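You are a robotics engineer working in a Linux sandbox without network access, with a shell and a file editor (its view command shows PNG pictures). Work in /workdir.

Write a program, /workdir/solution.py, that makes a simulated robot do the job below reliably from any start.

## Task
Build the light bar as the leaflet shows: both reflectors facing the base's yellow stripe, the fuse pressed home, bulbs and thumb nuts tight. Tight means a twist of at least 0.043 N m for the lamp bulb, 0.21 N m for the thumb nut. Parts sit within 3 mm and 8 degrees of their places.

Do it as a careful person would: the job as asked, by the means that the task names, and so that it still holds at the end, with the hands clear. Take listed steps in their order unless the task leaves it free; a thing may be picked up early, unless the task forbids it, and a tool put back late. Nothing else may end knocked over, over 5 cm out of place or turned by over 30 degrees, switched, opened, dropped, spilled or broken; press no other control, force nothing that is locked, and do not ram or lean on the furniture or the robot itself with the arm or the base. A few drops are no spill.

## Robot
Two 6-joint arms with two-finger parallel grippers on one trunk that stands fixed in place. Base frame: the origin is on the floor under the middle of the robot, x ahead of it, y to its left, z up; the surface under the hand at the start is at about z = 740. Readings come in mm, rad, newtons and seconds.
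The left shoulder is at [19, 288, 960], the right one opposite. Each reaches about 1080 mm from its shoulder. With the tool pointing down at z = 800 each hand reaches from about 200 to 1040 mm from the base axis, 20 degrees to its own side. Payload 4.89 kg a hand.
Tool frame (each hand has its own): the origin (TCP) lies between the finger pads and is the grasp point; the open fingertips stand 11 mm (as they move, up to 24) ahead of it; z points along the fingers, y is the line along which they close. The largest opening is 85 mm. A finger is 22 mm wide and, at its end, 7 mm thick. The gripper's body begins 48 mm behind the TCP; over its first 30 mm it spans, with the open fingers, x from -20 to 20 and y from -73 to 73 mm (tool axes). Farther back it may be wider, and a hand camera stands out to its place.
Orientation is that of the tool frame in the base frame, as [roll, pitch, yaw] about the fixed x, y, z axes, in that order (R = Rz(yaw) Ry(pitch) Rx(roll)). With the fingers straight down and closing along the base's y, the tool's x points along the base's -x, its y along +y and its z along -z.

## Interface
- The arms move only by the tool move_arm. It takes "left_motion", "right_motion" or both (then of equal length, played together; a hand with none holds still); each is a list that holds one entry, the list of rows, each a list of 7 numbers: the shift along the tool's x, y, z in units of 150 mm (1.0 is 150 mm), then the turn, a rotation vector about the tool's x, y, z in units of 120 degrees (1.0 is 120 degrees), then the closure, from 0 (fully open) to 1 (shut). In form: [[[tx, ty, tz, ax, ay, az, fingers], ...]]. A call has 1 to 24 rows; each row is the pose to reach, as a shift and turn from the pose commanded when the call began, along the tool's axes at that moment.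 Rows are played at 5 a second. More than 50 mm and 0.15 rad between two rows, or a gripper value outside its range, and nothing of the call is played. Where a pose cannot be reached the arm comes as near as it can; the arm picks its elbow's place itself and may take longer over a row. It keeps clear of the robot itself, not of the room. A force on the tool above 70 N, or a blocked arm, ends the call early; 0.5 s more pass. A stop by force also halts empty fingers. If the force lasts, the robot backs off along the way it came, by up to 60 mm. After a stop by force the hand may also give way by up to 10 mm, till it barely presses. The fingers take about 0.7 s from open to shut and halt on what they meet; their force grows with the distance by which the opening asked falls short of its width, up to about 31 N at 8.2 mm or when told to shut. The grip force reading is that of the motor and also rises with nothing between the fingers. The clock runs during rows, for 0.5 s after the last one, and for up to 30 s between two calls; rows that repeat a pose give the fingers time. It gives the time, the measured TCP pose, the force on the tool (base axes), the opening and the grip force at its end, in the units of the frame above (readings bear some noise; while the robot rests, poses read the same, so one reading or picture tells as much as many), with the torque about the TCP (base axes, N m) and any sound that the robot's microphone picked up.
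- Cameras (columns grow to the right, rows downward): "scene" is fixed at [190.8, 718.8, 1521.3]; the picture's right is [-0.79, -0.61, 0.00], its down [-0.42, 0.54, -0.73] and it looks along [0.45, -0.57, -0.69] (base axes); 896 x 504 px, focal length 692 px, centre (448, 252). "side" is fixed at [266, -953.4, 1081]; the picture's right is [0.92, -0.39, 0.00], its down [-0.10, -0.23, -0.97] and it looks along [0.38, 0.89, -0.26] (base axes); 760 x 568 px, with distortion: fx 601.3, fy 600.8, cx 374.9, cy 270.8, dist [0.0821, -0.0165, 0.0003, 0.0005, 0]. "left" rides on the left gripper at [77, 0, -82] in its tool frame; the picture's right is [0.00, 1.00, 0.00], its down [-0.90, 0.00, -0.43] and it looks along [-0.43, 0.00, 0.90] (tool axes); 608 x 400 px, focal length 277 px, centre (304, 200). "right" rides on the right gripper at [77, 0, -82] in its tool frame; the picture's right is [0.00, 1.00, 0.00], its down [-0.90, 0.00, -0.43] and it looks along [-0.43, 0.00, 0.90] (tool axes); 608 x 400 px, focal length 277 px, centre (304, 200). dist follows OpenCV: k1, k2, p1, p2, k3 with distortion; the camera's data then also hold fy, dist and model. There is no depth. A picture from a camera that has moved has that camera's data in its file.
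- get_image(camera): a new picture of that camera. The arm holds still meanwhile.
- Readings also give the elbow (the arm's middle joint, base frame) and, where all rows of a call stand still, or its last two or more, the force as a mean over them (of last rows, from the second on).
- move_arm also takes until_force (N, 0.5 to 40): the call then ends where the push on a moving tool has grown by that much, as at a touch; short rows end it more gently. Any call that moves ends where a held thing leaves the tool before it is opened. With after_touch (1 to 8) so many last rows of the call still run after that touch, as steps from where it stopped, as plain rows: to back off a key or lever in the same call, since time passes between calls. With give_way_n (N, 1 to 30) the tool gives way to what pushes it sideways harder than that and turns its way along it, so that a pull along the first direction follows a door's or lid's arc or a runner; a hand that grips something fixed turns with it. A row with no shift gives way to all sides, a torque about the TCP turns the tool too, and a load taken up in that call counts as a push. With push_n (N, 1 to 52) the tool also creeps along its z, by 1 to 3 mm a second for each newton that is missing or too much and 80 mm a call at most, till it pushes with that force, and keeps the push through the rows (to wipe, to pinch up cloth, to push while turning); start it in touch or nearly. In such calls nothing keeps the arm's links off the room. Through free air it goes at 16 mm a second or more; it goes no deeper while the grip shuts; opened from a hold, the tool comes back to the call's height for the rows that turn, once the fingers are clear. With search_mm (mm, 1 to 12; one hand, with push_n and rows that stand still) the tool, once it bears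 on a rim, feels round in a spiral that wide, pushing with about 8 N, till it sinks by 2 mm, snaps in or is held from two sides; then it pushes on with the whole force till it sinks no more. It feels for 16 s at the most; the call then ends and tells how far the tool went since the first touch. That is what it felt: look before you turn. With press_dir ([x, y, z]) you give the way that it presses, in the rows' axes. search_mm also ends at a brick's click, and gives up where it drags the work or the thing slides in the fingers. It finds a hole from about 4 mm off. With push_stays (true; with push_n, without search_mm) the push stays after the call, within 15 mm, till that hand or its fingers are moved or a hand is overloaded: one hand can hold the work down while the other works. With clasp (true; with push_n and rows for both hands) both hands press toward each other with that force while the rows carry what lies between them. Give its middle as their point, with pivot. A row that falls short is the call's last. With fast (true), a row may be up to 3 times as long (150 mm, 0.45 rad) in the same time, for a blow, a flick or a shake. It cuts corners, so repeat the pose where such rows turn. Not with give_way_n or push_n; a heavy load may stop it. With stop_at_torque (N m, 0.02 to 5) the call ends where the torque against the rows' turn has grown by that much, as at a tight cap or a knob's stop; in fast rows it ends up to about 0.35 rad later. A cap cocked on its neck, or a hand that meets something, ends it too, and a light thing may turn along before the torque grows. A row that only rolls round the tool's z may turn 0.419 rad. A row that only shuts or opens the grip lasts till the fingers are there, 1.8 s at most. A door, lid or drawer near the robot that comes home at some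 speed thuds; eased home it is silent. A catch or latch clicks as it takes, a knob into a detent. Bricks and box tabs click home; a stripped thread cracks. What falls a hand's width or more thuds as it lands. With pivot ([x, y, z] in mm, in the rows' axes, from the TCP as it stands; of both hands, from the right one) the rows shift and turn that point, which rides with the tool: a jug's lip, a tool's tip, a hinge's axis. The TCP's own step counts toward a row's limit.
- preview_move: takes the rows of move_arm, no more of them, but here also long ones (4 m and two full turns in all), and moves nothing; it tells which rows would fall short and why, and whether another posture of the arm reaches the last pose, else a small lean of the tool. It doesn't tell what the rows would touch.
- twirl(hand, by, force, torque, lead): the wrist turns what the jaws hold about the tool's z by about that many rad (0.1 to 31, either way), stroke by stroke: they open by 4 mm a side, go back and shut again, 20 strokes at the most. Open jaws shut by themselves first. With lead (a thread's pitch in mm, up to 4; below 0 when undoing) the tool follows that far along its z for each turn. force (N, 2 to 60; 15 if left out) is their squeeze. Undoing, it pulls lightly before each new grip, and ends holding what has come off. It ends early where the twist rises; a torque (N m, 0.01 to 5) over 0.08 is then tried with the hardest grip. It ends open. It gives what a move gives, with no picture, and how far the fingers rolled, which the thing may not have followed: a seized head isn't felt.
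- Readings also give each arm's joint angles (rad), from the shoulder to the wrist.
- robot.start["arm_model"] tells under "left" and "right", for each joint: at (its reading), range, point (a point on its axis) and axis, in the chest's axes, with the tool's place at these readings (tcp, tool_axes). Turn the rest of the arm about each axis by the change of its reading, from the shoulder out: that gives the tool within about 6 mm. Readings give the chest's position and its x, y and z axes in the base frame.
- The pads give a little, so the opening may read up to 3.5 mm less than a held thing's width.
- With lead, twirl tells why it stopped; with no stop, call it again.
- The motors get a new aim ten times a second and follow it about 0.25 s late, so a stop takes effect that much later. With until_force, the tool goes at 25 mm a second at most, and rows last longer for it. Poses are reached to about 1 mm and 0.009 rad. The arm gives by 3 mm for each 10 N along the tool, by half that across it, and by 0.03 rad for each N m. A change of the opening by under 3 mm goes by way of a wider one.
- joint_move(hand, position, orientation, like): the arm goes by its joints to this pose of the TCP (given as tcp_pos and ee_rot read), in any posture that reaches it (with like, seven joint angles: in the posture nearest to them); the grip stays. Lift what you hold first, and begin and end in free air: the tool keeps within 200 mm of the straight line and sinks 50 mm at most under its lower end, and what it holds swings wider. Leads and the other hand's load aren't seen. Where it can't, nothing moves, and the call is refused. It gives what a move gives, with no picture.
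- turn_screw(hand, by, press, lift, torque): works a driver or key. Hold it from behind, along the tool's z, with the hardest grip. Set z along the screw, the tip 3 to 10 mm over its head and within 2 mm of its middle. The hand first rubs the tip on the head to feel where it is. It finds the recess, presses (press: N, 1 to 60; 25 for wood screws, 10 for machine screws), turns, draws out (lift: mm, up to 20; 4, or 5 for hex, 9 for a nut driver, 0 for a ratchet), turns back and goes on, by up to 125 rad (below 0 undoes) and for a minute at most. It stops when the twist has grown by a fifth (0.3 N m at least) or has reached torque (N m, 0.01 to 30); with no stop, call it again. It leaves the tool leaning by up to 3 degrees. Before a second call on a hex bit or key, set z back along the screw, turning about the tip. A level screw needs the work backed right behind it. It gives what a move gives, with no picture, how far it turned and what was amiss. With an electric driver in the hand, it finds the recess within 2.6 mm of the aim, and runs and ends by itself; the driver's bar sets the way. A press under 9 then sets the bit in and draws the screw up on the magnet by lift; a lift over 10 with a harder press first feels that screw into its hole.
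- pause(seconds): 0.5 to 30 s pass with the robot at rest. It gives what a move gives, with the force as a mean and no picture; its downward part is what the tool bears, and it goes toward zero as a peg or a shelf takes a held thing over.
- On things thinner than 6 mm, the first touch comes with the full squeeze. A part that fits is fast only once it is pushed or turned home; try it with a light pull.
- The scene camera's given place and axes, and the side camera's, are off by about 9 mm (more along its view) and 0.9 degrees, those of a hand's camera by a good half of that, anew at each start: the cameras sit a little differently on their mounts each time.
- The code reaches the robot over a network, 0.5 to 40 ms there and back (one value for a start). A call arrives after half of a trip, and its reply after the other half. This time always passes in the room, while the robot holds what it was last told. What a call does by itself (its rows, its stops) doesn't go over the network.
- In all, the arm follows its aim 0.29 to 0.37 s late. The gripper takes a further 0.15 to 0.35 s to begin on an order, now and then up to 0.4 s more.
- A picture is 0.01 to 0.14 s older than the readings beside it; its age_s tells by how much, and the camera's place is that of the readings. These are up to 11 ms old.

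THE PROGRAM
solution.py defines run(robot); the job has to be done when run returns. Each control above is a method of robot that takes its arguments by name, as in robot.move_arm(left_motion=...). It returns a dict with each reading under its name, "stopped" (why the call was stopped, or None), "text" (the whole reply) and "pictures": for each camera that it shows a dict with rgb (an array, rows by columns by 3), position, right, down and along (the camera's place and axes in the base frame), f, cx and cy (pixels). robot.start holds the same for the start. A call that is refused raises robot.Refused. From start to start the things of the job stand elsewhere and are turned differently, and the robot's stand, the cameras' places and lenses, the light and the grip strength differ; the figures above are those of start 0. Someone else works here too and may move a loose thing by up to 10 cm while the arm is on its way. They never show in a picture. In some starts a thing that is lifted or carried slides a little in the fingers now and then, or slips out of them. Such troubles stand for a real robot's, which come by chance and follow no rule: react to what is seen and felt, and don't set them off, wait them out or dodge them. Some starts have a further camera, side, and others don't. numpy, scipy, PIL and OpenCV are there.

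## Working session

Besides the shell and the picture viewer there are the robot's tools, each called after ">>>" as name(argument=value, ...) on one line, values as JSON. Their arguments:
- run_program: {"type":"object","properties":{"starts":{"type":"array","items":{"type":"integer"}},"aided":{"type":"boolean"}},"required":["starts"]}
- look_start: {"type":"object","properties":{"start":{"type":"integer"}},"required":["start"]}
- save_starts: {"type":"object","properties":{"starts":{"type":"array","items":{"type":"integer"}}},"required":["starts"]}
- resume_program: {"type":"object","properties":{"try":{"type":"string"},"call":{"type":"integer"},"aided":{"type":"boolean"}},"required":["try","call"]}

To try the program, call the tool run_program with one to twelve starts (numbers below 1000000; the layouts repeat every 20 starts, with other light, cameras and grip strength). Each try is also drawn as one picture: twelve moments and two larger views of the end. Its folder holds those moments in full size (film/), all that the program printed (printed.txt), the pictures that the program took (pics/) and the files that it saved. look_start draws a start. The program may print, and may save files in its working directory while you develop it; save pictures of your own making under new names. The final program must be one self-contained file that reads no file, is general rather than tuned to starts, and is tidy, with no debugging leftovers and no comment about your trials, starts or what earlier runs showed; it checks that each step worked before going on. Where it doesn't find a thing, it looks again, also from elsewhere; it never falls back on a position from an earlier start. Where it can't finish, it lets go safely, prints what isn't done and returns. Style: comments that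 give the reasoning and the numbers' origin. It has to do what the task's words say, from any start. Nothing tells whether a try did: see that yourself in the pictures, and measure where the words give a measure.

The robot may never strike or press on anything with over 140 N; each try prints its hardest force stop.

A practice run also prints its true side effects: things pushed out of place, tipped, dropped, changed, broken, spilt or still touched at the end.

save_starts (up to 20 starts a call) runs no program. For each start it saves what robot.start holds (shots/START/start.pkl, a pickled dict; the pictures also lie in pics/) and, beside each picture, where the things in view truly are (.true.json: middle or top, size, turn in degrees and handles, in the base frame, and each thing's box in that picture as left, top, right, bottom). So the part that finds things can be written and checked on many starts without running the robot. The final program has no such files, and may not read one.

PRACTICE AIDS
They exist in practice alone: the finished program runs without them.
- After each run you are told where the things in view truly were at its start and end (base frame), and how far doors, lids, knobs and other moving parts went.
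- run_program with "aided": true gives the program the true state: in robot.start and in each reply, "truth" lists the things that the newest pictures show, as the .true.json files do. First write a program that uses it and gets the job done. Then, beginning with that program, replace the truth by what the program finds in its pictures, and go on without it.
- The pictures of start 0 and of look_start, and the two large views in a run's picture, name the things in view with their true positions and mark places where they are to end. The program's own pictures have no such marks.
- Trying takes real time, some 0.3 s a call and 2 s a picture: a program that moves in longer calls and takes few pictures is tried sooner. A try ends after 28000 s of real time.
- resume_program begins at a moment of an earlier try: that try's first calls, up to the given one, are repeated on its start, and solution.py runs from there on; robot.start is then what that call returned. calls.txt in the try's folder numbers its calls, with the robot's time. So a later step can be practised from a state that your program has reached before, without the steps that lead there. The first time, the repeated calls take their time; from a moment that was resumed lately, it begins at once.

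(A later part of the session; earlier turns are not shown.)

View /workdir/tmp/a.png

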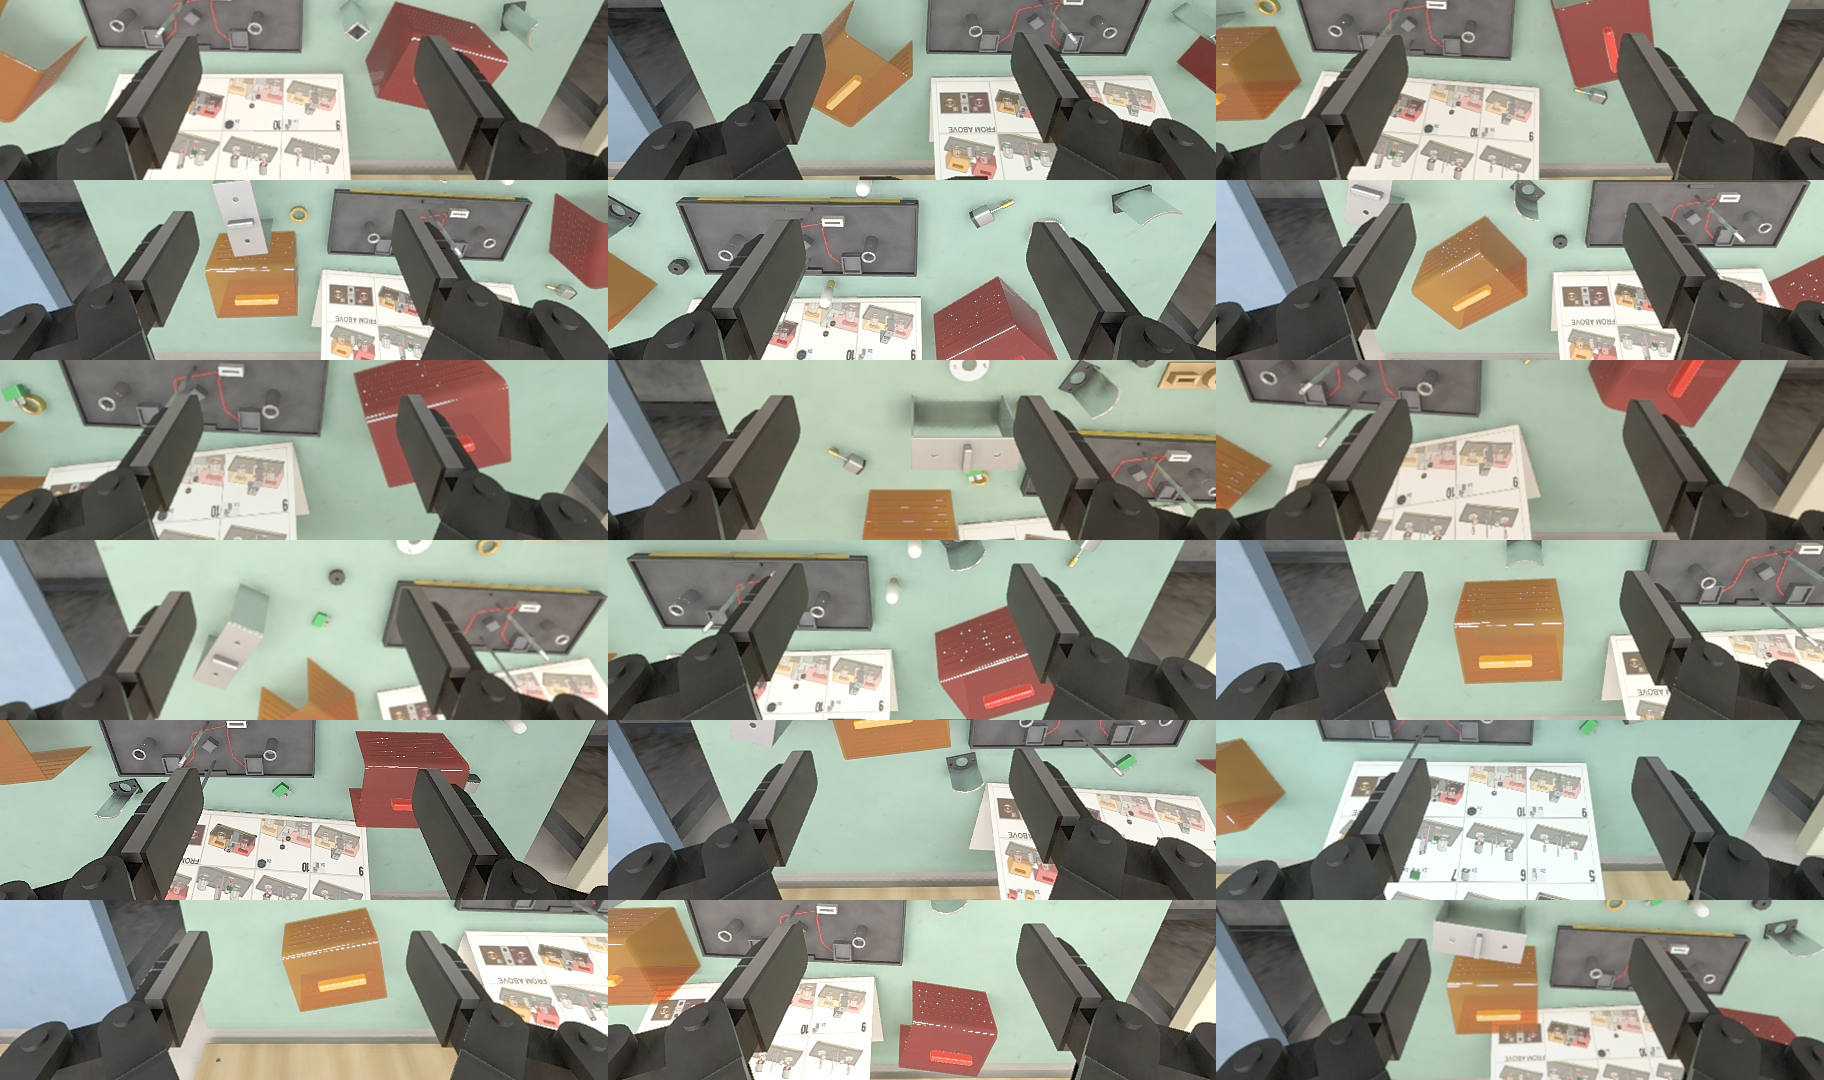

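```bash
cd /workdir && ls -la . src dev runs tmp | head -120
```

```text
.:
total 48
drwxr-xr-x  9 agent agent 4096 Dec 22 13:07 .
drwxr-xr-x 22 root  root  4096 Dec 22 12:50 ..
drwxr-xr-x  2 agent agent 4096 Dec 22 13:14 dev
drwxr-xr-x  2 agent agent 4096 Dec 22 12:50 pics
drwxr-xr-x  6 agent agent 4096 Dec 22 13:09 runs
drwxr-xr-x 22 agent agent 4096 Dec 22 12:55 shots
-rw-r--r--  1 agent agent 5112 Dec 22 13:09 solution.py
drwxr-xr-x  2 agent agent 4096 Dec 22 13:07 src
drwxr-xr-x  3 agent agent 4096 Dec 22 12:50 start0
drwxr-xr-x  2 agent agent 4096 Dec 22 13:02 tmp

dev:
total 76
drwxr-xr-x 2 agent agent 4096 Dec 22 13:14 .
drwxr-xr-x 9 agent agent 4096 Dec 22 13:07 ..
-rw-r--r-- 1 agent agent 3740 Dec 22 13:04 ba.py
-rw-r--r-- 1 agent agent 1864 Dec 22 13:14 ba2.py
-rw-r--r-- 1 agent agent  268 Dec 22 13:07 common.py
-rw-r--r-- 1 agent agent  684 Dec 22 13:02 crop.py
-rw-r--r-- 1 agent agent  624 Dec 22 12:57 e1.py
-rw-r--r-- 1 agent agent 2407 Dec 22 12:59 e2.py
-rw-r--r-- 1 agent agent 2095 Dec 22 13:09 e3.py
-rw-r--r-- 1 agent agent 1065 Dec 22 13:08 k1.py
-rw-r--r-- 1 agent agent  583 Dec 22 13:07 m1.py
-rw-r--r-- 1 agent agent  979 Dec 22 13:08 m2.py
-rw-r--r-- 1 agent agent 1946 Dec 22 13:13 m3.py
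-rw-r--r-- 1 agent agent  827 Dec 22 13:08 p_base.pkl
-rw-r--r-- 1 agent agent 8918 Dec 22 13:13 pm.py
-rw-r--r-- 1 agent agent  699 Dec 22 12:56 tri.py
-rw-r--r-- 1 agent agent 3017 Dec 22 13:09 xlib.py

runs:
total 24
drwxr-xr-x 6 agent agent 4096 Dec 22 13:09 .
drwxr-xr-x 9 agent agent 4096 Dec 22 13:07 ..
drwxr-xr-x 3 agent agent 4096 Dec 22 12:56 002_start15
drwxr-xr-x 4 agent agent 4096 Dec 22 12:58 003_start0
drwxr-xr-x 4 agent agent 4096 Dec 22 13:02 004_start0
drwxr-xr-x 4 agent agent 4096 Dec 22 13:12 005_start0

src:
total 28
drwxr-xr-x 2 agent agent 4096 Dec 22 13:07 .
drwxr-xr-x 9 agent agent 4096 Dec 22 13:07 ..
-rw-r--r-- 1 agent agent 1574 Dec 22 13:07 a_geom.py
-rw-r--r-- 1 agent agent 5530 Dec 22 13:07 b_shape.py
-rw-r--r-- 1 agent agent 5267 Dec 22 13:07 d_view.py

tmp:
total 25796
drwxr-xr-x 2 agent agent    4096 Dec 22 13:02 .
drwxr-xr-x 9 agent agent    4096 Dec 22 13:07 ..
-rw-r--r-- 1 agent agent 2790378 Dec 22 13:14 a.png
-rw-r--r-- 1 agent agent 1548166 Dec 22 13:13 b.png
-rw-r--r-- 1 agent agent 2975656 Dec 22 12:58 lf0.png
-rw-r--r-- 1 agent agent 3089920 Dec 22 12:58 lf1.png
-rw-r--r-- 1 agent agent 2649336 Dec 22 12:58 lf2.png
-rw-r--r-- 1 agent agent 2629413 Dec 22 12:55 sc0.png
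-rw-r--r-- 1 agent agent 2727458 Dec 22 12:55 sc1.png
-rw-r--r-- 1 agent agent 2577105 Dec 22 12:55 sc2.png
-rw-r--r-- 1 agent agent 2706899 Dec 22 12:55 sc3.png
-rw-r--r-- 1 agent agent 2698417 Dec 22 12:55 sc4.png
```

```bash
cd /workdir && cat src/a_geom.py src/b_shape.py src/d_view.py
```

```text
import itertools
from collections import namedtuple

import cv2
import numpy as np
from scipy.spatial.transform import Rotation

# ---------------------------------------------------------------------------
# Poses: 4 x 4 matrices, in mm and rad
# ---------------------------------------------------------------------------

deg = np.radians
norm = np.linalg.norm
EYE = np.eye(4)


def pose(rot=None, at=(0, 0, 0)):
    T = np.eye(4)
    if rot is not None:
        T[:3, :3] = rot
    T[:3, 3] = at
    return T


def shift(x=0.0, y=0.0, z=0.0):
    return pose(at=(x, y, z))


def turn(x=0.0, y=0.0, z=0.0):
    """The pose that turns by the rotation vector (x, y, z)."""
    return pose(cv2.Rodrigues(np.array([x, y, z], float))[0])


def inv(T):
    return pose(T[:3, :3].T, -T[:3, :3].T @ T[:3, 3])


def apply(T, points):
    return np.asarray(points, float) @ T[:3, :3].T + T[:3, 3]


def rotvec(T):
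    return Rotation.from_matrix(T[:3, :3]).as_rotvec()


def yaw_of(T):
    return np.arctan2(T[1, 0], T[0, 0])


def tilt_of(T):
    return np.arccos(np.clip(T[2, 2], -1, 1))


def wrap(angle, period=2 * np.pi):
    return (angle + period / 2) % period - period / 2


def about(point, T):
    """T carried out about a point instead of the origin."""
    return shift(*point) @ T @ shift(*-np.asarray(point, float))


def gap(A, B):
    """Distance and angle between two poses."""
    cosine = (np.sum(A[:3, :3] * B[:3, :3]) - 1) / 2
    return norm(A[:3, 3] - B[:3, 3]), np.arccos(np.clip(cosine, -1, 1))


def at_height(T, z):
    return shift(z=z - T[2, 3]) @ T


# ---------------------------------------------------------------------------
# Shapes: solids whose edges are sought in the pictures
# ---------------------------------------------------------------------------

# A solid is a stack of closed rings joined by quads; a hole is one taken away.
Solid = namedtuple("Solid", "rings colour hole weight")


def circle(r, n=24):
    a = np.arange(n) * 2 * np.pi / n
    # The corners stand a little out, so that the outline is right on average.
    return np.c_[np.cos(a), np.sin(a)] * np.reshape(r, (-1, 1)) * (1 + (np.pi / n) ** 2 / 3)


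def rect(w, h, r=0.0):
    """A rectangle about the origin, with corners rounded by r."""
    corners = np.array([[1, 1], [-1, 1], [-1, -1], [1, -1]]) * [w / 2 - r, h / 2 - r]
    if not r:
        return corners
    a = (np.arange(4)[:, None] + np.linspace(0, 1, 5)) * np.pi / 2
    return (corners[:, None] + r * np.stack([np.cos(a), np.sin(a)], -1)).reshape(-1, 2)


def loft(sections, colour, at=EYE, hole=False, weight=1.0):
    """A solid through (outline, z) sections, from the bottom up."""
    rings = [apply(at, np.c_[outline, np.full(len(outline), z)]) for outline, z in sections]
    return Solid(np.array(rings), colour, hole, weight)


def prism(outline, z0, z1, colour, **options):
    return loft([(outline, z0), (outline, z1)], colour, **options)


def lathe(profile, colour, n=24, **options):
    return loft([(circle(r, n), z) for r, z in profile], colour, **options)


def unit(v):
    return v / np.maximum(norm(v, axis=-1, keepdims=True), 1e-9)


class Shape:
    """Points along the edges of some solids, and the triangles that can hide them."""

    CREASE = np.cos(deg(50))  # flatter edges show only where they form the outline

    def __init__(self, solids, spacing=1.5):
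        self.solids = solids
        edges, triangles, signs = [], [], []
        for number, solid in enumerate(solids):
            here = solid.rings
            ahead = np.roll(here, -1, 1)
            sides = unit(np.cross(ahead[:-1] - here[:-1], here[1:] - here[:-1]))
            axis = unit(np.cross(here[0], ahead[0]).sum(0))
            if solid.hole:
                sides = -sides
            cap = np.broadcast_to(axis, here[:1].shape)
            bands = np.concatenate([-cap, sides, cap])
            for group in ((here, ahead, bands[:-1], bands[1:]),
                          (here[:-1], here[1:], sides, np.roll(sides, 1, 1))):
                rows = np.concatenate(group, -1).reshape(-1, 12)
                edges.append(np.c_[rows, np.tile([solid.weight, number], (len(rows), 1))])
            for corners in ((here[:-1], ahead[:-1], ahead[1:]), (here[:-1], ahead[1:], here[1:])):
                triangles.append(np.stack(corners, 2).reshape(-1, 3, 3))
                signs.append(np.ones(len(triangles[-1])))
            # Caps are fans of signed triangles: dents and holes then count against the rest.
            for ring in (here[0], here[-1]):
                fan = np.stack([np.broadcast_to(ring[0], ring[2:].shape), ring[1:-1], ring[2:]], 1)
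                facing = np.cross(fan[:, 1] - fan[:, 0], fan[:, 2] - fan[:, 0]) @ axis
                triangles.append(fan)
                signs.append(np.sign(facing) * (-1 if solid.hole else 1))
        self.triangles, self.signs = np.concatenate(triangles), np.concatenate(signs)

        edges = np.concatenate(edges)
        length = norm(edges[:, 3:6] - edges[:, :3], axis=1)
        counts = np.maximum(1, np.round(length / spacing)).astype(int)
        part = np.concatenate([(np.arange(n) + 0.5) / n for n in counts])[:, None]
        self.length = np.repeat(length / counts, counts)
        edges = np.repeat(edges, counts, 0)
        self.points = edges[:, :3] * (1 - part) + edges[:, 3:6] * part
        self.tangents = unit(edges[:, 3:6] - edges[:, :3])
        self.normals = edges[:, 6:9], edges[:, 9:12]
        self.crease = np.sum(self.normals[0] * self.normals[1], 1) < self.CREASE
        self.weight, self.solid = edges[:, 12], edges[:, 13].astype(int)
        self.corners = np.concatenate([s.rings.reshape(-1, 3) for s in solids if not s.hole])
        self.middle = (self.corners.min(0) + self.corners.max(0)) / 2
        self.radius = norm(self.corners - self.middle, axis=1).max()

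    def facing(self, eye):
        """The edge points that would show from an eye if nothing stood before them."""
        first, second = (np.sum(n * (eye - self.points), 1) > 0 for n in self.normals)
        return np.flatnonzero(((first != second) | (self.crease & first)) & (self.weight > 0))

    def hides(self, eye, points):
        """Which points lie behind this shape, seen from an eye; all in the shape's frame."""
        hidden = np.zeros(len(points), bool)
        rays = points - eye
        reach = norm(rays, axis=1)
        rays = rays / reach[:, None]
        near = np.flatnonzero(norm(np.cross(rays, self.middle - eye), axis=1) < self.radius)
        a, b, c = (self.triangles - eye).transpose(1, 0, 2)
        volume = np.sum(a * np.cross(b, c), 1)
        walls = [(np.cross(p, q) * np.sign(volume)[:, None]).T for p, q in ((a, b), (b, c), (c, a))]
        for chunk in np.array_split(near, len(near) // 200 + 1):
            u, v, w = (rays[chunk] @ wall for wall in walls)
            # A face must stand 0.4 mm before a point, so that no edge hides itself.
            hits = (u > 0) & (v > 0) & (w > 0) & (abs(volume) < (u + v + w) * (reach[chunk, None] - 0.4))
            hidden[chunk] = hits @ self.signs > 0.5
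        return hidden


# ---------------------------------------------------------------------------
# Pictures, and fitting shapes to them
# ---------------------------------------------------------------------------

# The hand camera's nominal mount in the tool frame (axes: right, down, along), from the data sheet.
MOUNT = pose(Rotation.from_matrix([[0, -0.9032, -0.4293], [1, 0, 0], [0, -0.4293, 0.9032]]).as_matrix(), (77, 0, -82))


class Mounting:
    """How a hand camera really sits, as a pose in its nominal frame."""

    def __init__(self):
        self.offset = EYE


class View:
    """One picture from a hand camera."""

    def __init__(self, picture, mounting):
        axes = np.array([picture["right"], picture["down"], picture["along"]], float).T
        self.nominal = pose(Rotation.from_matrix(axes).as_matrix(), picture["position"])
        self.tool = self.nominal @ inv(MOUNT)
        self.mounting = mounting
        self.f = float(picture["f"])
        self.centre = np.array([picture["cx"], picture["cy"]]) - 0.5  # as array indices
        self.rgb = np.ascontiguousarray(picture["rgb"], np.uint8)
        # The square root evens out the contrast of dark and bright edges.
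        self.tone = cv2.GaussianBlur(self.rgb.astype(np.float32), (0, 0), 0.5)
        self.free = np.ones(self.rgb.shape[:2], np.uint8)  # 0 where the hand is in the picture

    @property
    def camera(self):
        return self.nominal @ self.mounting.offset

    def project(self, points):
        local = apply(inv(self.camera), points)
        return self.centre + self.f * local[..., :2] / np.maximum(local[..., 2:], 1.0)

    def shows(self, pixels, margin=3):
        """Which pixels lie in the picture and clear of the hand."""
        size = np.array(self.free.shape[::-1])
        inside = np.all((pixels >= margin) & (pixels < size - 1 - margin), -1)
        index = np.clip(np.round(pixels), 0, size - 1).astype(int)
        return inside & (self.free[index[..., 1], index[..., 0]] > 0)

    def sample(self, pixels):
        grid = np.asarray(pixels, np.float32).reshape(len(pixels), -1, 2)
        values = cv2.remap(self.tone, grid, None, cv2.INTER_CUBIC, borderMode=cv2.BORDER_REPLICATE)
        return values.reshape(*np.shape(pixels)[:-1], 3)

    def visible(self, shape, T, others=()):
        """The edge points of a shape at pose T that this picture shows; others are (shape, pose)."""
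        eye = self.camera[:3, 3]
        index = shape.facing(apply(inv(T), eye))
        index = index[self.shows(self.project(apply(T, shape.points[index])))]
        for other, place in [(shape, T), *others]:
            if len(index):
                index = index[~other.hides(apply(inv(place), eye), apply(inv(place) @ T, shape.points[index]))]
        return index

    def seek(self, shape, T, index, reach):
        """Look across the projected edges, up to reach pixels, for the nearest clear change of colour.

        Gives for each point its place, the edge's normal in the picture, the offset found along it,
        how clear the edge is (0 to 1), and how many pixels of edge the point stands for.
        """
        points = apply(T, shape.points[index])
        pixels = self.project(points)
        along = self.project(points + 0.1 * shape.tangents[index] @ T[:3, :3].T) - pixels
        span = np.minimum(norm(along, axis=1) * 10 * shape.length[index], 4.0) * shape.weight[index]
        along = unit(along)
        across = along[:, ::-1] * [-1, 1]
        steps = np.arange(-reach - 1, reach + 1.01, 0.5)
        strip = self.sample(pixels[:, None, None] + steps[:, None, None] * across[:, None, None]
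                            + np.array([-1.0, 0, 1])[:, None] * along[:, None, None])
        profile = strip.mean(2)
        change = norm(profile[:, 2:] - profile[:, :-2], axis=2)
        lengthwise = norm(strip[:, 2:-2, 2] - strip[:, 2:-2, 0], axis=2) / 2
        before, peak, after = change[:, :-2], change[:, 1:-1], change[:, 2:]
        # Grain gives changes of about 4 grey levels; an edge that runs askew is another thing's.
        clear = peak ** 2 / (peak ** 2 + 10.0 ** 2 + (2.5 * lengthwise) ** 2)
        clear *= (peak >= before) & (peak > after)
        merit = clear * peak ** 0.3 * np.exp(-0.5 * (steps[2:-2] / (0.7 * reach)) ** 2)
        best = np.arange(len(index)), merit.argmax(1)
        bend = np.minimum(before[best] - 2 * peak[best] + after[best], -1e-6)
        offset = steps[2:-2][best[1]] + np.clip(0.25 * (before[best] - after[best]) / bend, -0.25, 0.25)
        return Edges(points, across, offset, clear[best], span)

    def slopes(self, edges):
        """By how many pixels each edge point moves along its normal for each mm in the room."""
        camera = self.camera
        local = apply(inv(camera), edges.points)
        depth = local[:, 2:]
        rate = np.c_[edges.across, -np.sum(edges.across * local[:, :2], 1, keepdims=True) / depth]
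        return (rate * self.f / depth) @ camera[:3, :3].T


Edges = namedtuple("Edges", "points across offset clear span")


def trust(edges, reach):
    """Least-squares weights (1 / px^2) for edges found within a reach; outliers count for little."""
    return edges.clear * edges.span / 4 / (1 + (edges.offset / (0.35 * reach)) ** 2) ** 2 / (0.3 * reach) ** 2
```

```bash
cd /workdir && cat dev/common.py dev/pm.py dev/xlib.py dev/crop.py
```

```text
import glob,pickle,sys,os
SRC=os.path.join(os.path.dirname(os.path.abspath(__file__)),'..','src')
for f in sorted(glob.glob(SRC+'/[a-z]_*.py')): exec(compile(open(f).read(),f,'exec'))
np.set_printoptions(suppress=True,precision=2,linewidth=170)
from crop import sheet
from common import *
def nutline(p):
    a=np.arange(60)*2*np.pi/60
    return circle(p['r']+p['a']*np.cos(10*a)+p['b']*np.cos(20*a),60)
def arc(p):
    a=np.linspace(-p['a'],p['a'],13)*np.pi/180
    c=np.array([0,p['y']-p['r']]); d=np.c_[-np.sin(a),np.cos(a)]
    return np.r_[c+d*(p['r']+p['t']/2),(c+d*(p['r']-p['t']/2))[::-1]]
ALONG_Y=turn(x=-np.pi/2)  # z -> +y
ALONG_X=turn(z=np.pi/2)@turn(x=np.pi/2)  # outline (y,z), extruded along x
def hood(w,h,r,z0=0):
    o=rect(w,2*h,r)[:10]
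    return np.r_[o,[[-w/2,z0],[w/2,z0]]]
def arch(w,h,r,t,z0=0):
    o=np.roll(hood(w,h,r,z0),1,0); i=np.roll(hood(w-2*t,h-t,max(r-t,.3),z0),1,0)
    return np.r_[o,i[::-1]]
PM={
'bush':(dict(R=16.5,r=11,r2=12,h=10),lambda p:[prism(circle(p['R'],32),0,p['h'],'gold'),lathe([(p['r'],0),(p['r2'],p['h'])],'gold',32,hole=True)]),
'gear':(dict(R=27.2,r=11,h=10,px=20,pr=2,ph=18),lambda p:[prism(circle(p['R'],40),0,p['h'],'cream',weight=.3),prism(circle(p['r'],32),0,p['h'],'cream',hole=True)]+[lathe([(p['pr'],p['h']),(p['pr'],p['ph']-1),(p['pr']-.8,p['ph'])],'steel',12,at=shift(s*p['px'])) for s in(-1,1)]),
'nut':(dict(r=13.3,a=.6,b=.1,hr=3.4,h=16,z0=6,br=8),lambda p:[prism(nutline(p),p['z0'],p['h'],'black'),prism(circle(p['hr'],16),p['z0'],p['h'],'black',hole=True),prism(circle(8),0,p['z0'],'black')]),
'bulb':(dict(r0=6,z1=16,z2=22,R=9.5,z3=40,r4=7.5,r5=4),lambda p:[prism(circle(p['r0']),0,p['z1'],'gold'),lathe([(p['r0'],p['z1']),(p['R'],p['z2']),(p['R'],p['z3']),(p['r4'],45),(p['r5'],48)],'white')]),
'mirror':(dict(w=26,i=21,h=70),lambda p:[prism(rect(p['w'],p['w']),0,p['h'],'steel'),prism(rect(p['i'],p['i']),0,p['h'],'steel',hole=True)]),
'fuse':(dict(w=30,t=9,z1=11,z2=31,bx=7,bw=8),lambda p:[prism(rect(p['w'],p['t'],1),p['z1'],p['z2'],'green')]+[prism(rect(p['bw'],2),0,p['z1'],'steel',at=shift(s*p['bx'])) for s in(-1,1)]),
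'motor':(dict(w=24,h=19,r=5,y0=1.5,y1=28,y2=33.5,wr=4,wy=-15,wy0=-33.5,sr=1.2),lambda p:(lambda A:[prism(rect(p['w'],p['h'],p['r']),p['y0'],p['y1'],'steel',at=A),prism(rect(p['w'],p['h'],p['r']),p['y1'],33.5,'black',at=A),prism(circle(p['sr'],8),p['wy'],p['y0'],'steel',at=A),prism(circle(p['wr'],16),p['wy0'],p['wy'],'gold',at=A)])(shift(z=p['h']/2)@ALONG_Y)),
'refl':(dict(w=54,y0=-14,y1=20,h=4,hr=11.5,px=20,pr=3,r=32,y=17,t=2.5,a=48,H=60),lambda p:[prism(rect(p['w'],p['y1']-p['y0'])+[0,(p['y0']+p['y1'])/2],0,p['h'],'black'),prism(circle(p['hr']),0,p['h'],'black',hole=True)]+[prism(circle(p['pr'],12),0,p['h'],'black',hole=True,at=shift(s*p['px'])) for s in(-1,1)]+[prism(arc(p),p['h'],p['H'],'steel')]),
'dome':(dict(l=151,w=132,h=95,r=12,hl=68,hw=10,H=108,hx=7),lambda p:[prism(arch(p['w'],p['h'],p['r'],2.5),-p['l']/2,p['l']/2,'lens',at=ALONG_X),prism(hood(p['w'],p['h'],p['r']),p['l']/2-2.5,p['l']/2,'lens',at=ALONG_X,weight=0),prism(hood(p['hw'],p['H'],2,p['h']),p['hx']-p['hl']/2,p['hx']+p['hl']/2,'lens',at=ALONG_X)]),
'holder':(dict(l=150,w=40,h=3,x1=0,x2=-50,R=16,r=8,H=15,sx=50,sl=36,sw=15,il=26,iw=6,sh=13),lambda p:[prism(rect(p['l'],p['w']),0,p['h'],'wood')]+[prism(circle(p[k]),p['h'],p['H'],'wood',at=shift(p[x]),hole=k=='r') for x in('x1','x2') for k in 'Rr']+[prism(rect(p['sl'],p['sw']),p['h'],p['sh'],'wood',at=shift(p['sx'])),prism(rect(p['il'],p['iw']),p['h'],p['sh'],'wood',at=shift(p['sx']),hole=True)]),
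'cover':(dict(l=56,w=140,h=88,r=3,t=2.5,hl=40,hw=10,H=100,hy=36,hr=5),lambda p:[prism(rect(p['l'],p['w']),p['h']-p['t'],p['h'],'steel')]+[prism(rect(p['l'],p['t']),0,p['h']-p['t'],'steel',at=shift(y=s*(p['w']-p['t'])/2)) for s in(-1,1)]+[prism(circle(p['hr'],16),p['h']-p['t'],p['h'],'steel',at=shift(y=s*p['hy']),hole=True) for s in(-1,1)]+[prism(hood(p['hw'],p['H'],2,p['h']),-p['hl']/2,p['hl']/2,'steel',at=ALONG_X)]),
'base':(dict(l=356,w=144,il=348,iw=136,f=8,h=14,px=100,pR=10,pr=7,ph=40,sy=36,sr=3,sh=125,fx=-48,fy=-38,fl=29,fw=12,fil=23,fiw=4,fh=18,dw=18,dh=20,cx=68,cy=40,cw=30,cl=36,ct=2.5,ch=16,tl=36,ty=58,th=14),lambda p:
  [prism(rect(p['l'],p['w']),0,p['h'],'black'),prism(rect(p['il'],p['iw']),p['f'],p['h'],'black',hole=True)]
  +[prism(circle(p[k]),p['f'],p['ph'],'black',at=shift(s*p['px']),hole=k=='pr') for s in(-1,1) for k in('pR','pr')]
  +[lathe([(p['sr'],p['f']),(p['sr'],p['sh']-2),(p.get('st',2),p['sh'])],'steel',12,at=shift(y=s*p['sy'])) for s in(-1,1)]
  +[prism(rect(p['fl'],p['fw']),p['f'],p['fh'],'white',at=shift(p['fx'],p['fy'])),prism(rect(p['fil'],p['fiw']),p['f'],p['fh'],'white',at=shift(p['fx'],p['fy']),hole=True)]
  +[prism(rect(p['dw'],p['dw']),p['f'],p['dh'],'black',at=turn(z=np.pi/4))]
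  +[prism(rect(p['cw']-k*2*p['ct'],p['cl']-k*2*p['ct']),p['f'],p['ch'],'black',at=shift(s*p['cx'],p['cy']),hole=k==1) for s in(-1,1) for k in (0,1)]
  +[prism(rect(p['tl'],6),p['f'],p['th'],'black',at=shift(y=s*(p['ty']+3))) for s in(-1,1)]),
}
def load(run,cal):
    L=pickle.load(open(f'/workdir/runs/{run}/log.pkl','rb'))
    ms={}
    for h,x in cal.items():
        ms[h]=Mounting(); ms[h].offset=shift(*x[:3])@turn(*np.array(x[3:])/1000)
    V=[]
    for l in L:
        v=View(l['reply']['pictures'][l['cam']],ms.get(l['cam'],Mounting())); v.tag=l['tag']; v.last=l['last']; v.cam=l['cam']; V.append(v)
    for h in ms:
        vs=[v for v in V if v.cam==h]
        dark=np.percentile([v.rgb.max(2) for v in vs],85,axis=0)<100
        free=(cv2.dilate(dark.astype(np.uint8),np.ones((15,15)))==0).astype(np.uint8)
        for v in vs: v.free=free
    return V
def draw(v,items,z=3,pad=15,size=None,label=''):
    px=[v.project(apply(T,s.points[v.visible(s,T)])) for s,T in items]
    a=np.concatenate(px)
    if not len(a): return np.zeros((10,10,3),np.uint8)
    lo=np.maximum(0,a.min(0)-pad).astype(int);hi=(a.max(0)+pad).astype(int)
    c=v.rgb[lo[1]:hi[1],lo[0]:hi[0],::-1]
    if size: z=size/max(c.shape[:2])
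    im=cv2.resize(c,None,fx=z,fy=z,interpolation=cv2.INTER_CUBIC)
    for p in ((a-lo+.5)*z-.5): cv2.circle(im,tuple(int(round(q*4)) for q in p),3,(255,0,255),-1,cv2.LINE_AA,2)
    cv2.putText(im,label,(3,14),0,0.5,(0,0,255),1)
    return im
def pfit(name,obs,fixed=(),reaches=(10,6,6,4,3,2,2,1.5,1.5,1.5),p=None,sig=3,spacing=1.2,cal=False):
    """obs: list of [T, views, free dofs(list of idx), optional per-view carrier]"""
    p=dict(p or PM[name][0]);f=PM[name][1];keys=[k for k in p if k not in fixed];p0=dict(p)
    ms=list({id(v.mounting):v.mounting for o in obs for v in o[1]}.values()) if cal else []
    for reach in reaches:
        S=Shape(f(p),spacing);D=[]
        for k in keys:
            for e in(1e-5,-1e-5):
                S2=Shape(f({**p,k:p[k]+e}),spacing)
                if len(S2.points)==len(S.points): D.append((S2.points-S.points)/e);break
            else: D.append(0*S.points)
        D=np.array(D).reshape(len(keys),len(S.points),3);n=len(keys)+6*len(obs)+6*len(ms);H=np.zeros((n,n));g=np.zeros(n);es=[]
        for j,o in enumerate(obs):
            for v in o[1]:
                C=getattr(v,'carrier',EYE);T=C@o[0]
                idx=v.visible(S,T,getattr(v,'others',()))
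                if not len(idx): continue
                E=v.seek(S,T,idx,reach);sl=v.slopes(E);w=trust(E,reach)
                J=np.zeros((len(idx),n));J[:,:len(keys)]=np.einsum('kni,ni->nk',D[:,idx],sl@T[:3,:3])
                J[:,len(keys)+6*j:len(keys)+6*j+6]=np.c_[sl@C[:3,:3],np.cross(E.points-T[:3,3],sl)@C[:3,:3]]
                if cal:
                    c=len(keys)+6*len(obs)+6*ms.index(v.mounting);K=v.camera
                    J[:,c:c+6]=-np.c_[sl@K[:3,:3],np.cross(E.points-K[:3,3],sl)@K[:3,:3]]
                H+=J.T@(J*w[:,None]);g+=J.T@(w*E.offset);es.append(E.offset[E.clear>.5])
        pr=np.r_[np.full(len(keys),1/sig**2),np.concatenate([[(1e-2 if d<3 else 10) if d in o[2] else 1e14 for d in range(6)] for o in obs]),np.tile([.01]*3+[100]*3,len(ms))]
        g[:len(keys)]+=np.array([p0[k]-p[k] for k in keys])/sig**2
        if reach>5: pr[:len(keys)]=1e9
        x=np.linalg.solve(H+np.diag(pr),g)
        for k,d in zip(keys,x): p[k]+=d
        for j,o in enumerate(obs):
            d=x[len(keys)+6*j:][:6];o[0]=shift(*d[:3])@about(o[0][:3,3],turn(*d[3:]))@o[0]
        for j,m in enumerate(ms):
            d=x[len(keys)+6*len(obs)+6*j:][:6];m.offset=m.offset@shift(*d[:3])@turn(*d[3:])
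    sd=np.sqrt(np.diag(np.linalg.inv(H+np.diag(pr))))
    print(name,' '.join(f'{k}={p[k]:.2f}'+('?' if s>.3 else '') for k,s in zip(keys,sd)),'| med',np.median(abs(np.concatenate(es))).round(2))
    for o in obs: print('   ',o[0][:3,3],np.degrees(rotvec(o[0])))
    for m in ms: print('   cal',m.offset[:3,3],rotvec(m.offset)*1000)
    return p,Shape(f(p),spacing)
def tri(obs):
    A=np.zeros((3,3));b=np.zeros(3)
    for v,uv in obs:
        d=unit(v.camera[:3,:3]@np.r_[(np.array(uv)-v.centre)/v.f,1]);M=np.eye(3)-np.outer(d,d);A+=M;b+=M@v.camera[:3,3]
    return np.linalg.solve(A,b)
def onz(v,uv,z):
    d=v.camera[:3,:3]@np.r_[(np.array(uv)-v.centre)/v.f,1];o=v.camera[:3,3]
    return o+d*(z-o[2])/d[2]
def on(x,y,yaw,z=740): return shift(x,y,z)@turn(z=deg(yaw))
import numpy as np, cv2, pickle, time, os, json
from scipy.spatial.transform import Rotation as Rot

def Rz(a): return Rot.from_rotvec([0,0,a]).as_matrix()
def Ry(a): return Rot.from_rotvec([0,a,0]).as_matrix()
def Rx(a): return Rot.from_rotvec([a,0,0]).as_matrix()
DOWN=np.diag([-1.,1,-1])
rad=np.radians
CAM_P=np.array([77.,0,-82]); CAM_R=np.array([[0,1,0],[-0.9031,0,-0.4295],[-0.4295,0,0.9031]]).T

class X:
    def __init__(s,robot):
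        s.r=robot; s.last=robot.start; s.g={'left':0.,'right':0.}; s.log=[]; s.n=0
    def pose(s,h):
        return np.array(s.last[h+'_tcp_pos'],float),Rot.from_euler('xyz',s.last[h+'_ee_rot']).as_matrix()
    def go(s,h,p,R,g=None,step=40,fix=True,**kw):
        for it in range(4):
            p0,R0=s.pose(h)
            d=R0.T@(np.array(p)-p0); w=Rot.from_matrix(R0.T@R).as_rotvec()
            if it and (np.linalg.norm(d)<1.0 and np.linalg.norm(w)<0.01): break
            n=int(max(1,np.ceil(np.linalg.norm(d)/step),np.ceil(np.linalg.norm(w)/0.14)))
            if g is not None: s.g[h]=g
            rows=[[*(d*k/n/150),*(w*k/n/rad(120)),s.g[h]] for k in range(1,n+1)][:24]
            s.last=s.r.move_arm(**{h+'_motion':[[[float(x) for x in r] for r in rows]]},**kw)
            p1,R1=s.pose(h)
            if s.last['stopped'] or np.linalg.norm(p1-p)>4: print('go',h,np.round(p,1),'err',np.round(p1-p,1),np.round(Rot.from_matrix(R.T@R1).as_rotvec(),3),s.last['stopped'],s.last[h+'_wrist_force'],s.last['time'],list(s.last.get('pictures',{})))
            if s.last['stopped'] or (n<=24 and not fix): break
        return s.last
    def shot(s,c,tag=''):
        o=s.r.get_image(camera=c)
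        s.log.append(dict(tag=tag,cam=c,reply=o,last={k:v for k,v in s.last.items() if k!='pictures'}))
        return o
    def look(s,h,target,dist,R,tag=''):
        c=np.array(target)-dist*(R@CAM_R[:,2])
        s.go(h,c-R@CAM_P,R)
        return s.shot(h,tag)
    def save(s):
        pickle.dump(s.log,open('log.pkl','wb'))
    def rel(x,h,d,w=(0,0,0),n=1,rep=0,**kw):
        p0,R0=x.pose(h)
        rows=[[*(np.array(d)*k/n/150),*(np.array(w)*k/n/rad(120)),x.g[h]] for k in range(1,n+1)]
        rows+=[rows[-1]]*rep
        x.last=x.r.move_arm(**{h+'_motion':[[[float(v) for v in r] for r in rows]]},**kw)
        p1,R1=x.pose(h)
        print('rel',d,w,n,rep,kw,'got',np.round(R0.T@(p1-p0),1),'abs',p1,'F',x.last[h+'_wrist_force'],x.last[h+'_moment'],'w',x.last[h+'_grip_width'],x.last[h+'_grasp_force'],x.last['stopped'],x.last['time'],x.extra())
    def extra(x):
        return [l for l in x.last['text'].split('\n') if not l.startswith(('time','left_','right_','chest')) and 'joints allow' not in l]
    def view(x,h,t,z,yaw,tilt=0,tag='',roll=0):
        R=Rz(rad(yaw))@Ry(-rad(tilt))@Rx(rad(roll))@DOWN
        a=R@CAM_R[:,2]; zc=z+(R@CAM_P)[2]
        d=(t[2]-zc)/a[2]
        x.go(h,np.array(t)-d*a-R@CAM_P,R,fix=False)
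        x.last=x.r.pause(seconds=0.5)
        x.shot(h,tag)
    def up(x,h,z=930):
        p,R=x.pose(h); x.go(h,[p[0],p[1],z],R,fix=False)
import pickle,cv2,numpy as np,sys
def sheet(ims,cols,path):
    h=max(i.shape[0] for i in ims); w=max(i.shape[1] for i in ims)
    rows=(len(ims)+cols-1)//cols
    S=np.zeros((rows*h,cols*w,3),np.uint8)
    for k,i in enumerate(ims): S[k//cols*h:k//cols*h+i.shape[0],k%cols*w:k%cols*w+i.shape[1]]=i
    cv2.imwrite(path,S)
def crops(L,idx,half,z,cols,path,c=(304,200)):
    ims=[]
    for i in idx:
        im=list(L[i]['reply']['pictures'].values())[0]['rgb'][:,:,::-1]
        a=cv2.resize(im[max(0,c[1]-half):c[1]+half,c[0]-half:c[0]+half],None,fx=z,fy=z,interpolation=cv2.INTER_CUBIC)
        cv2.putText(a,str(i),(3,18),0,0.6,(0,0,255),2); ims.append(a)
    sheet(ims,cols,path)
```

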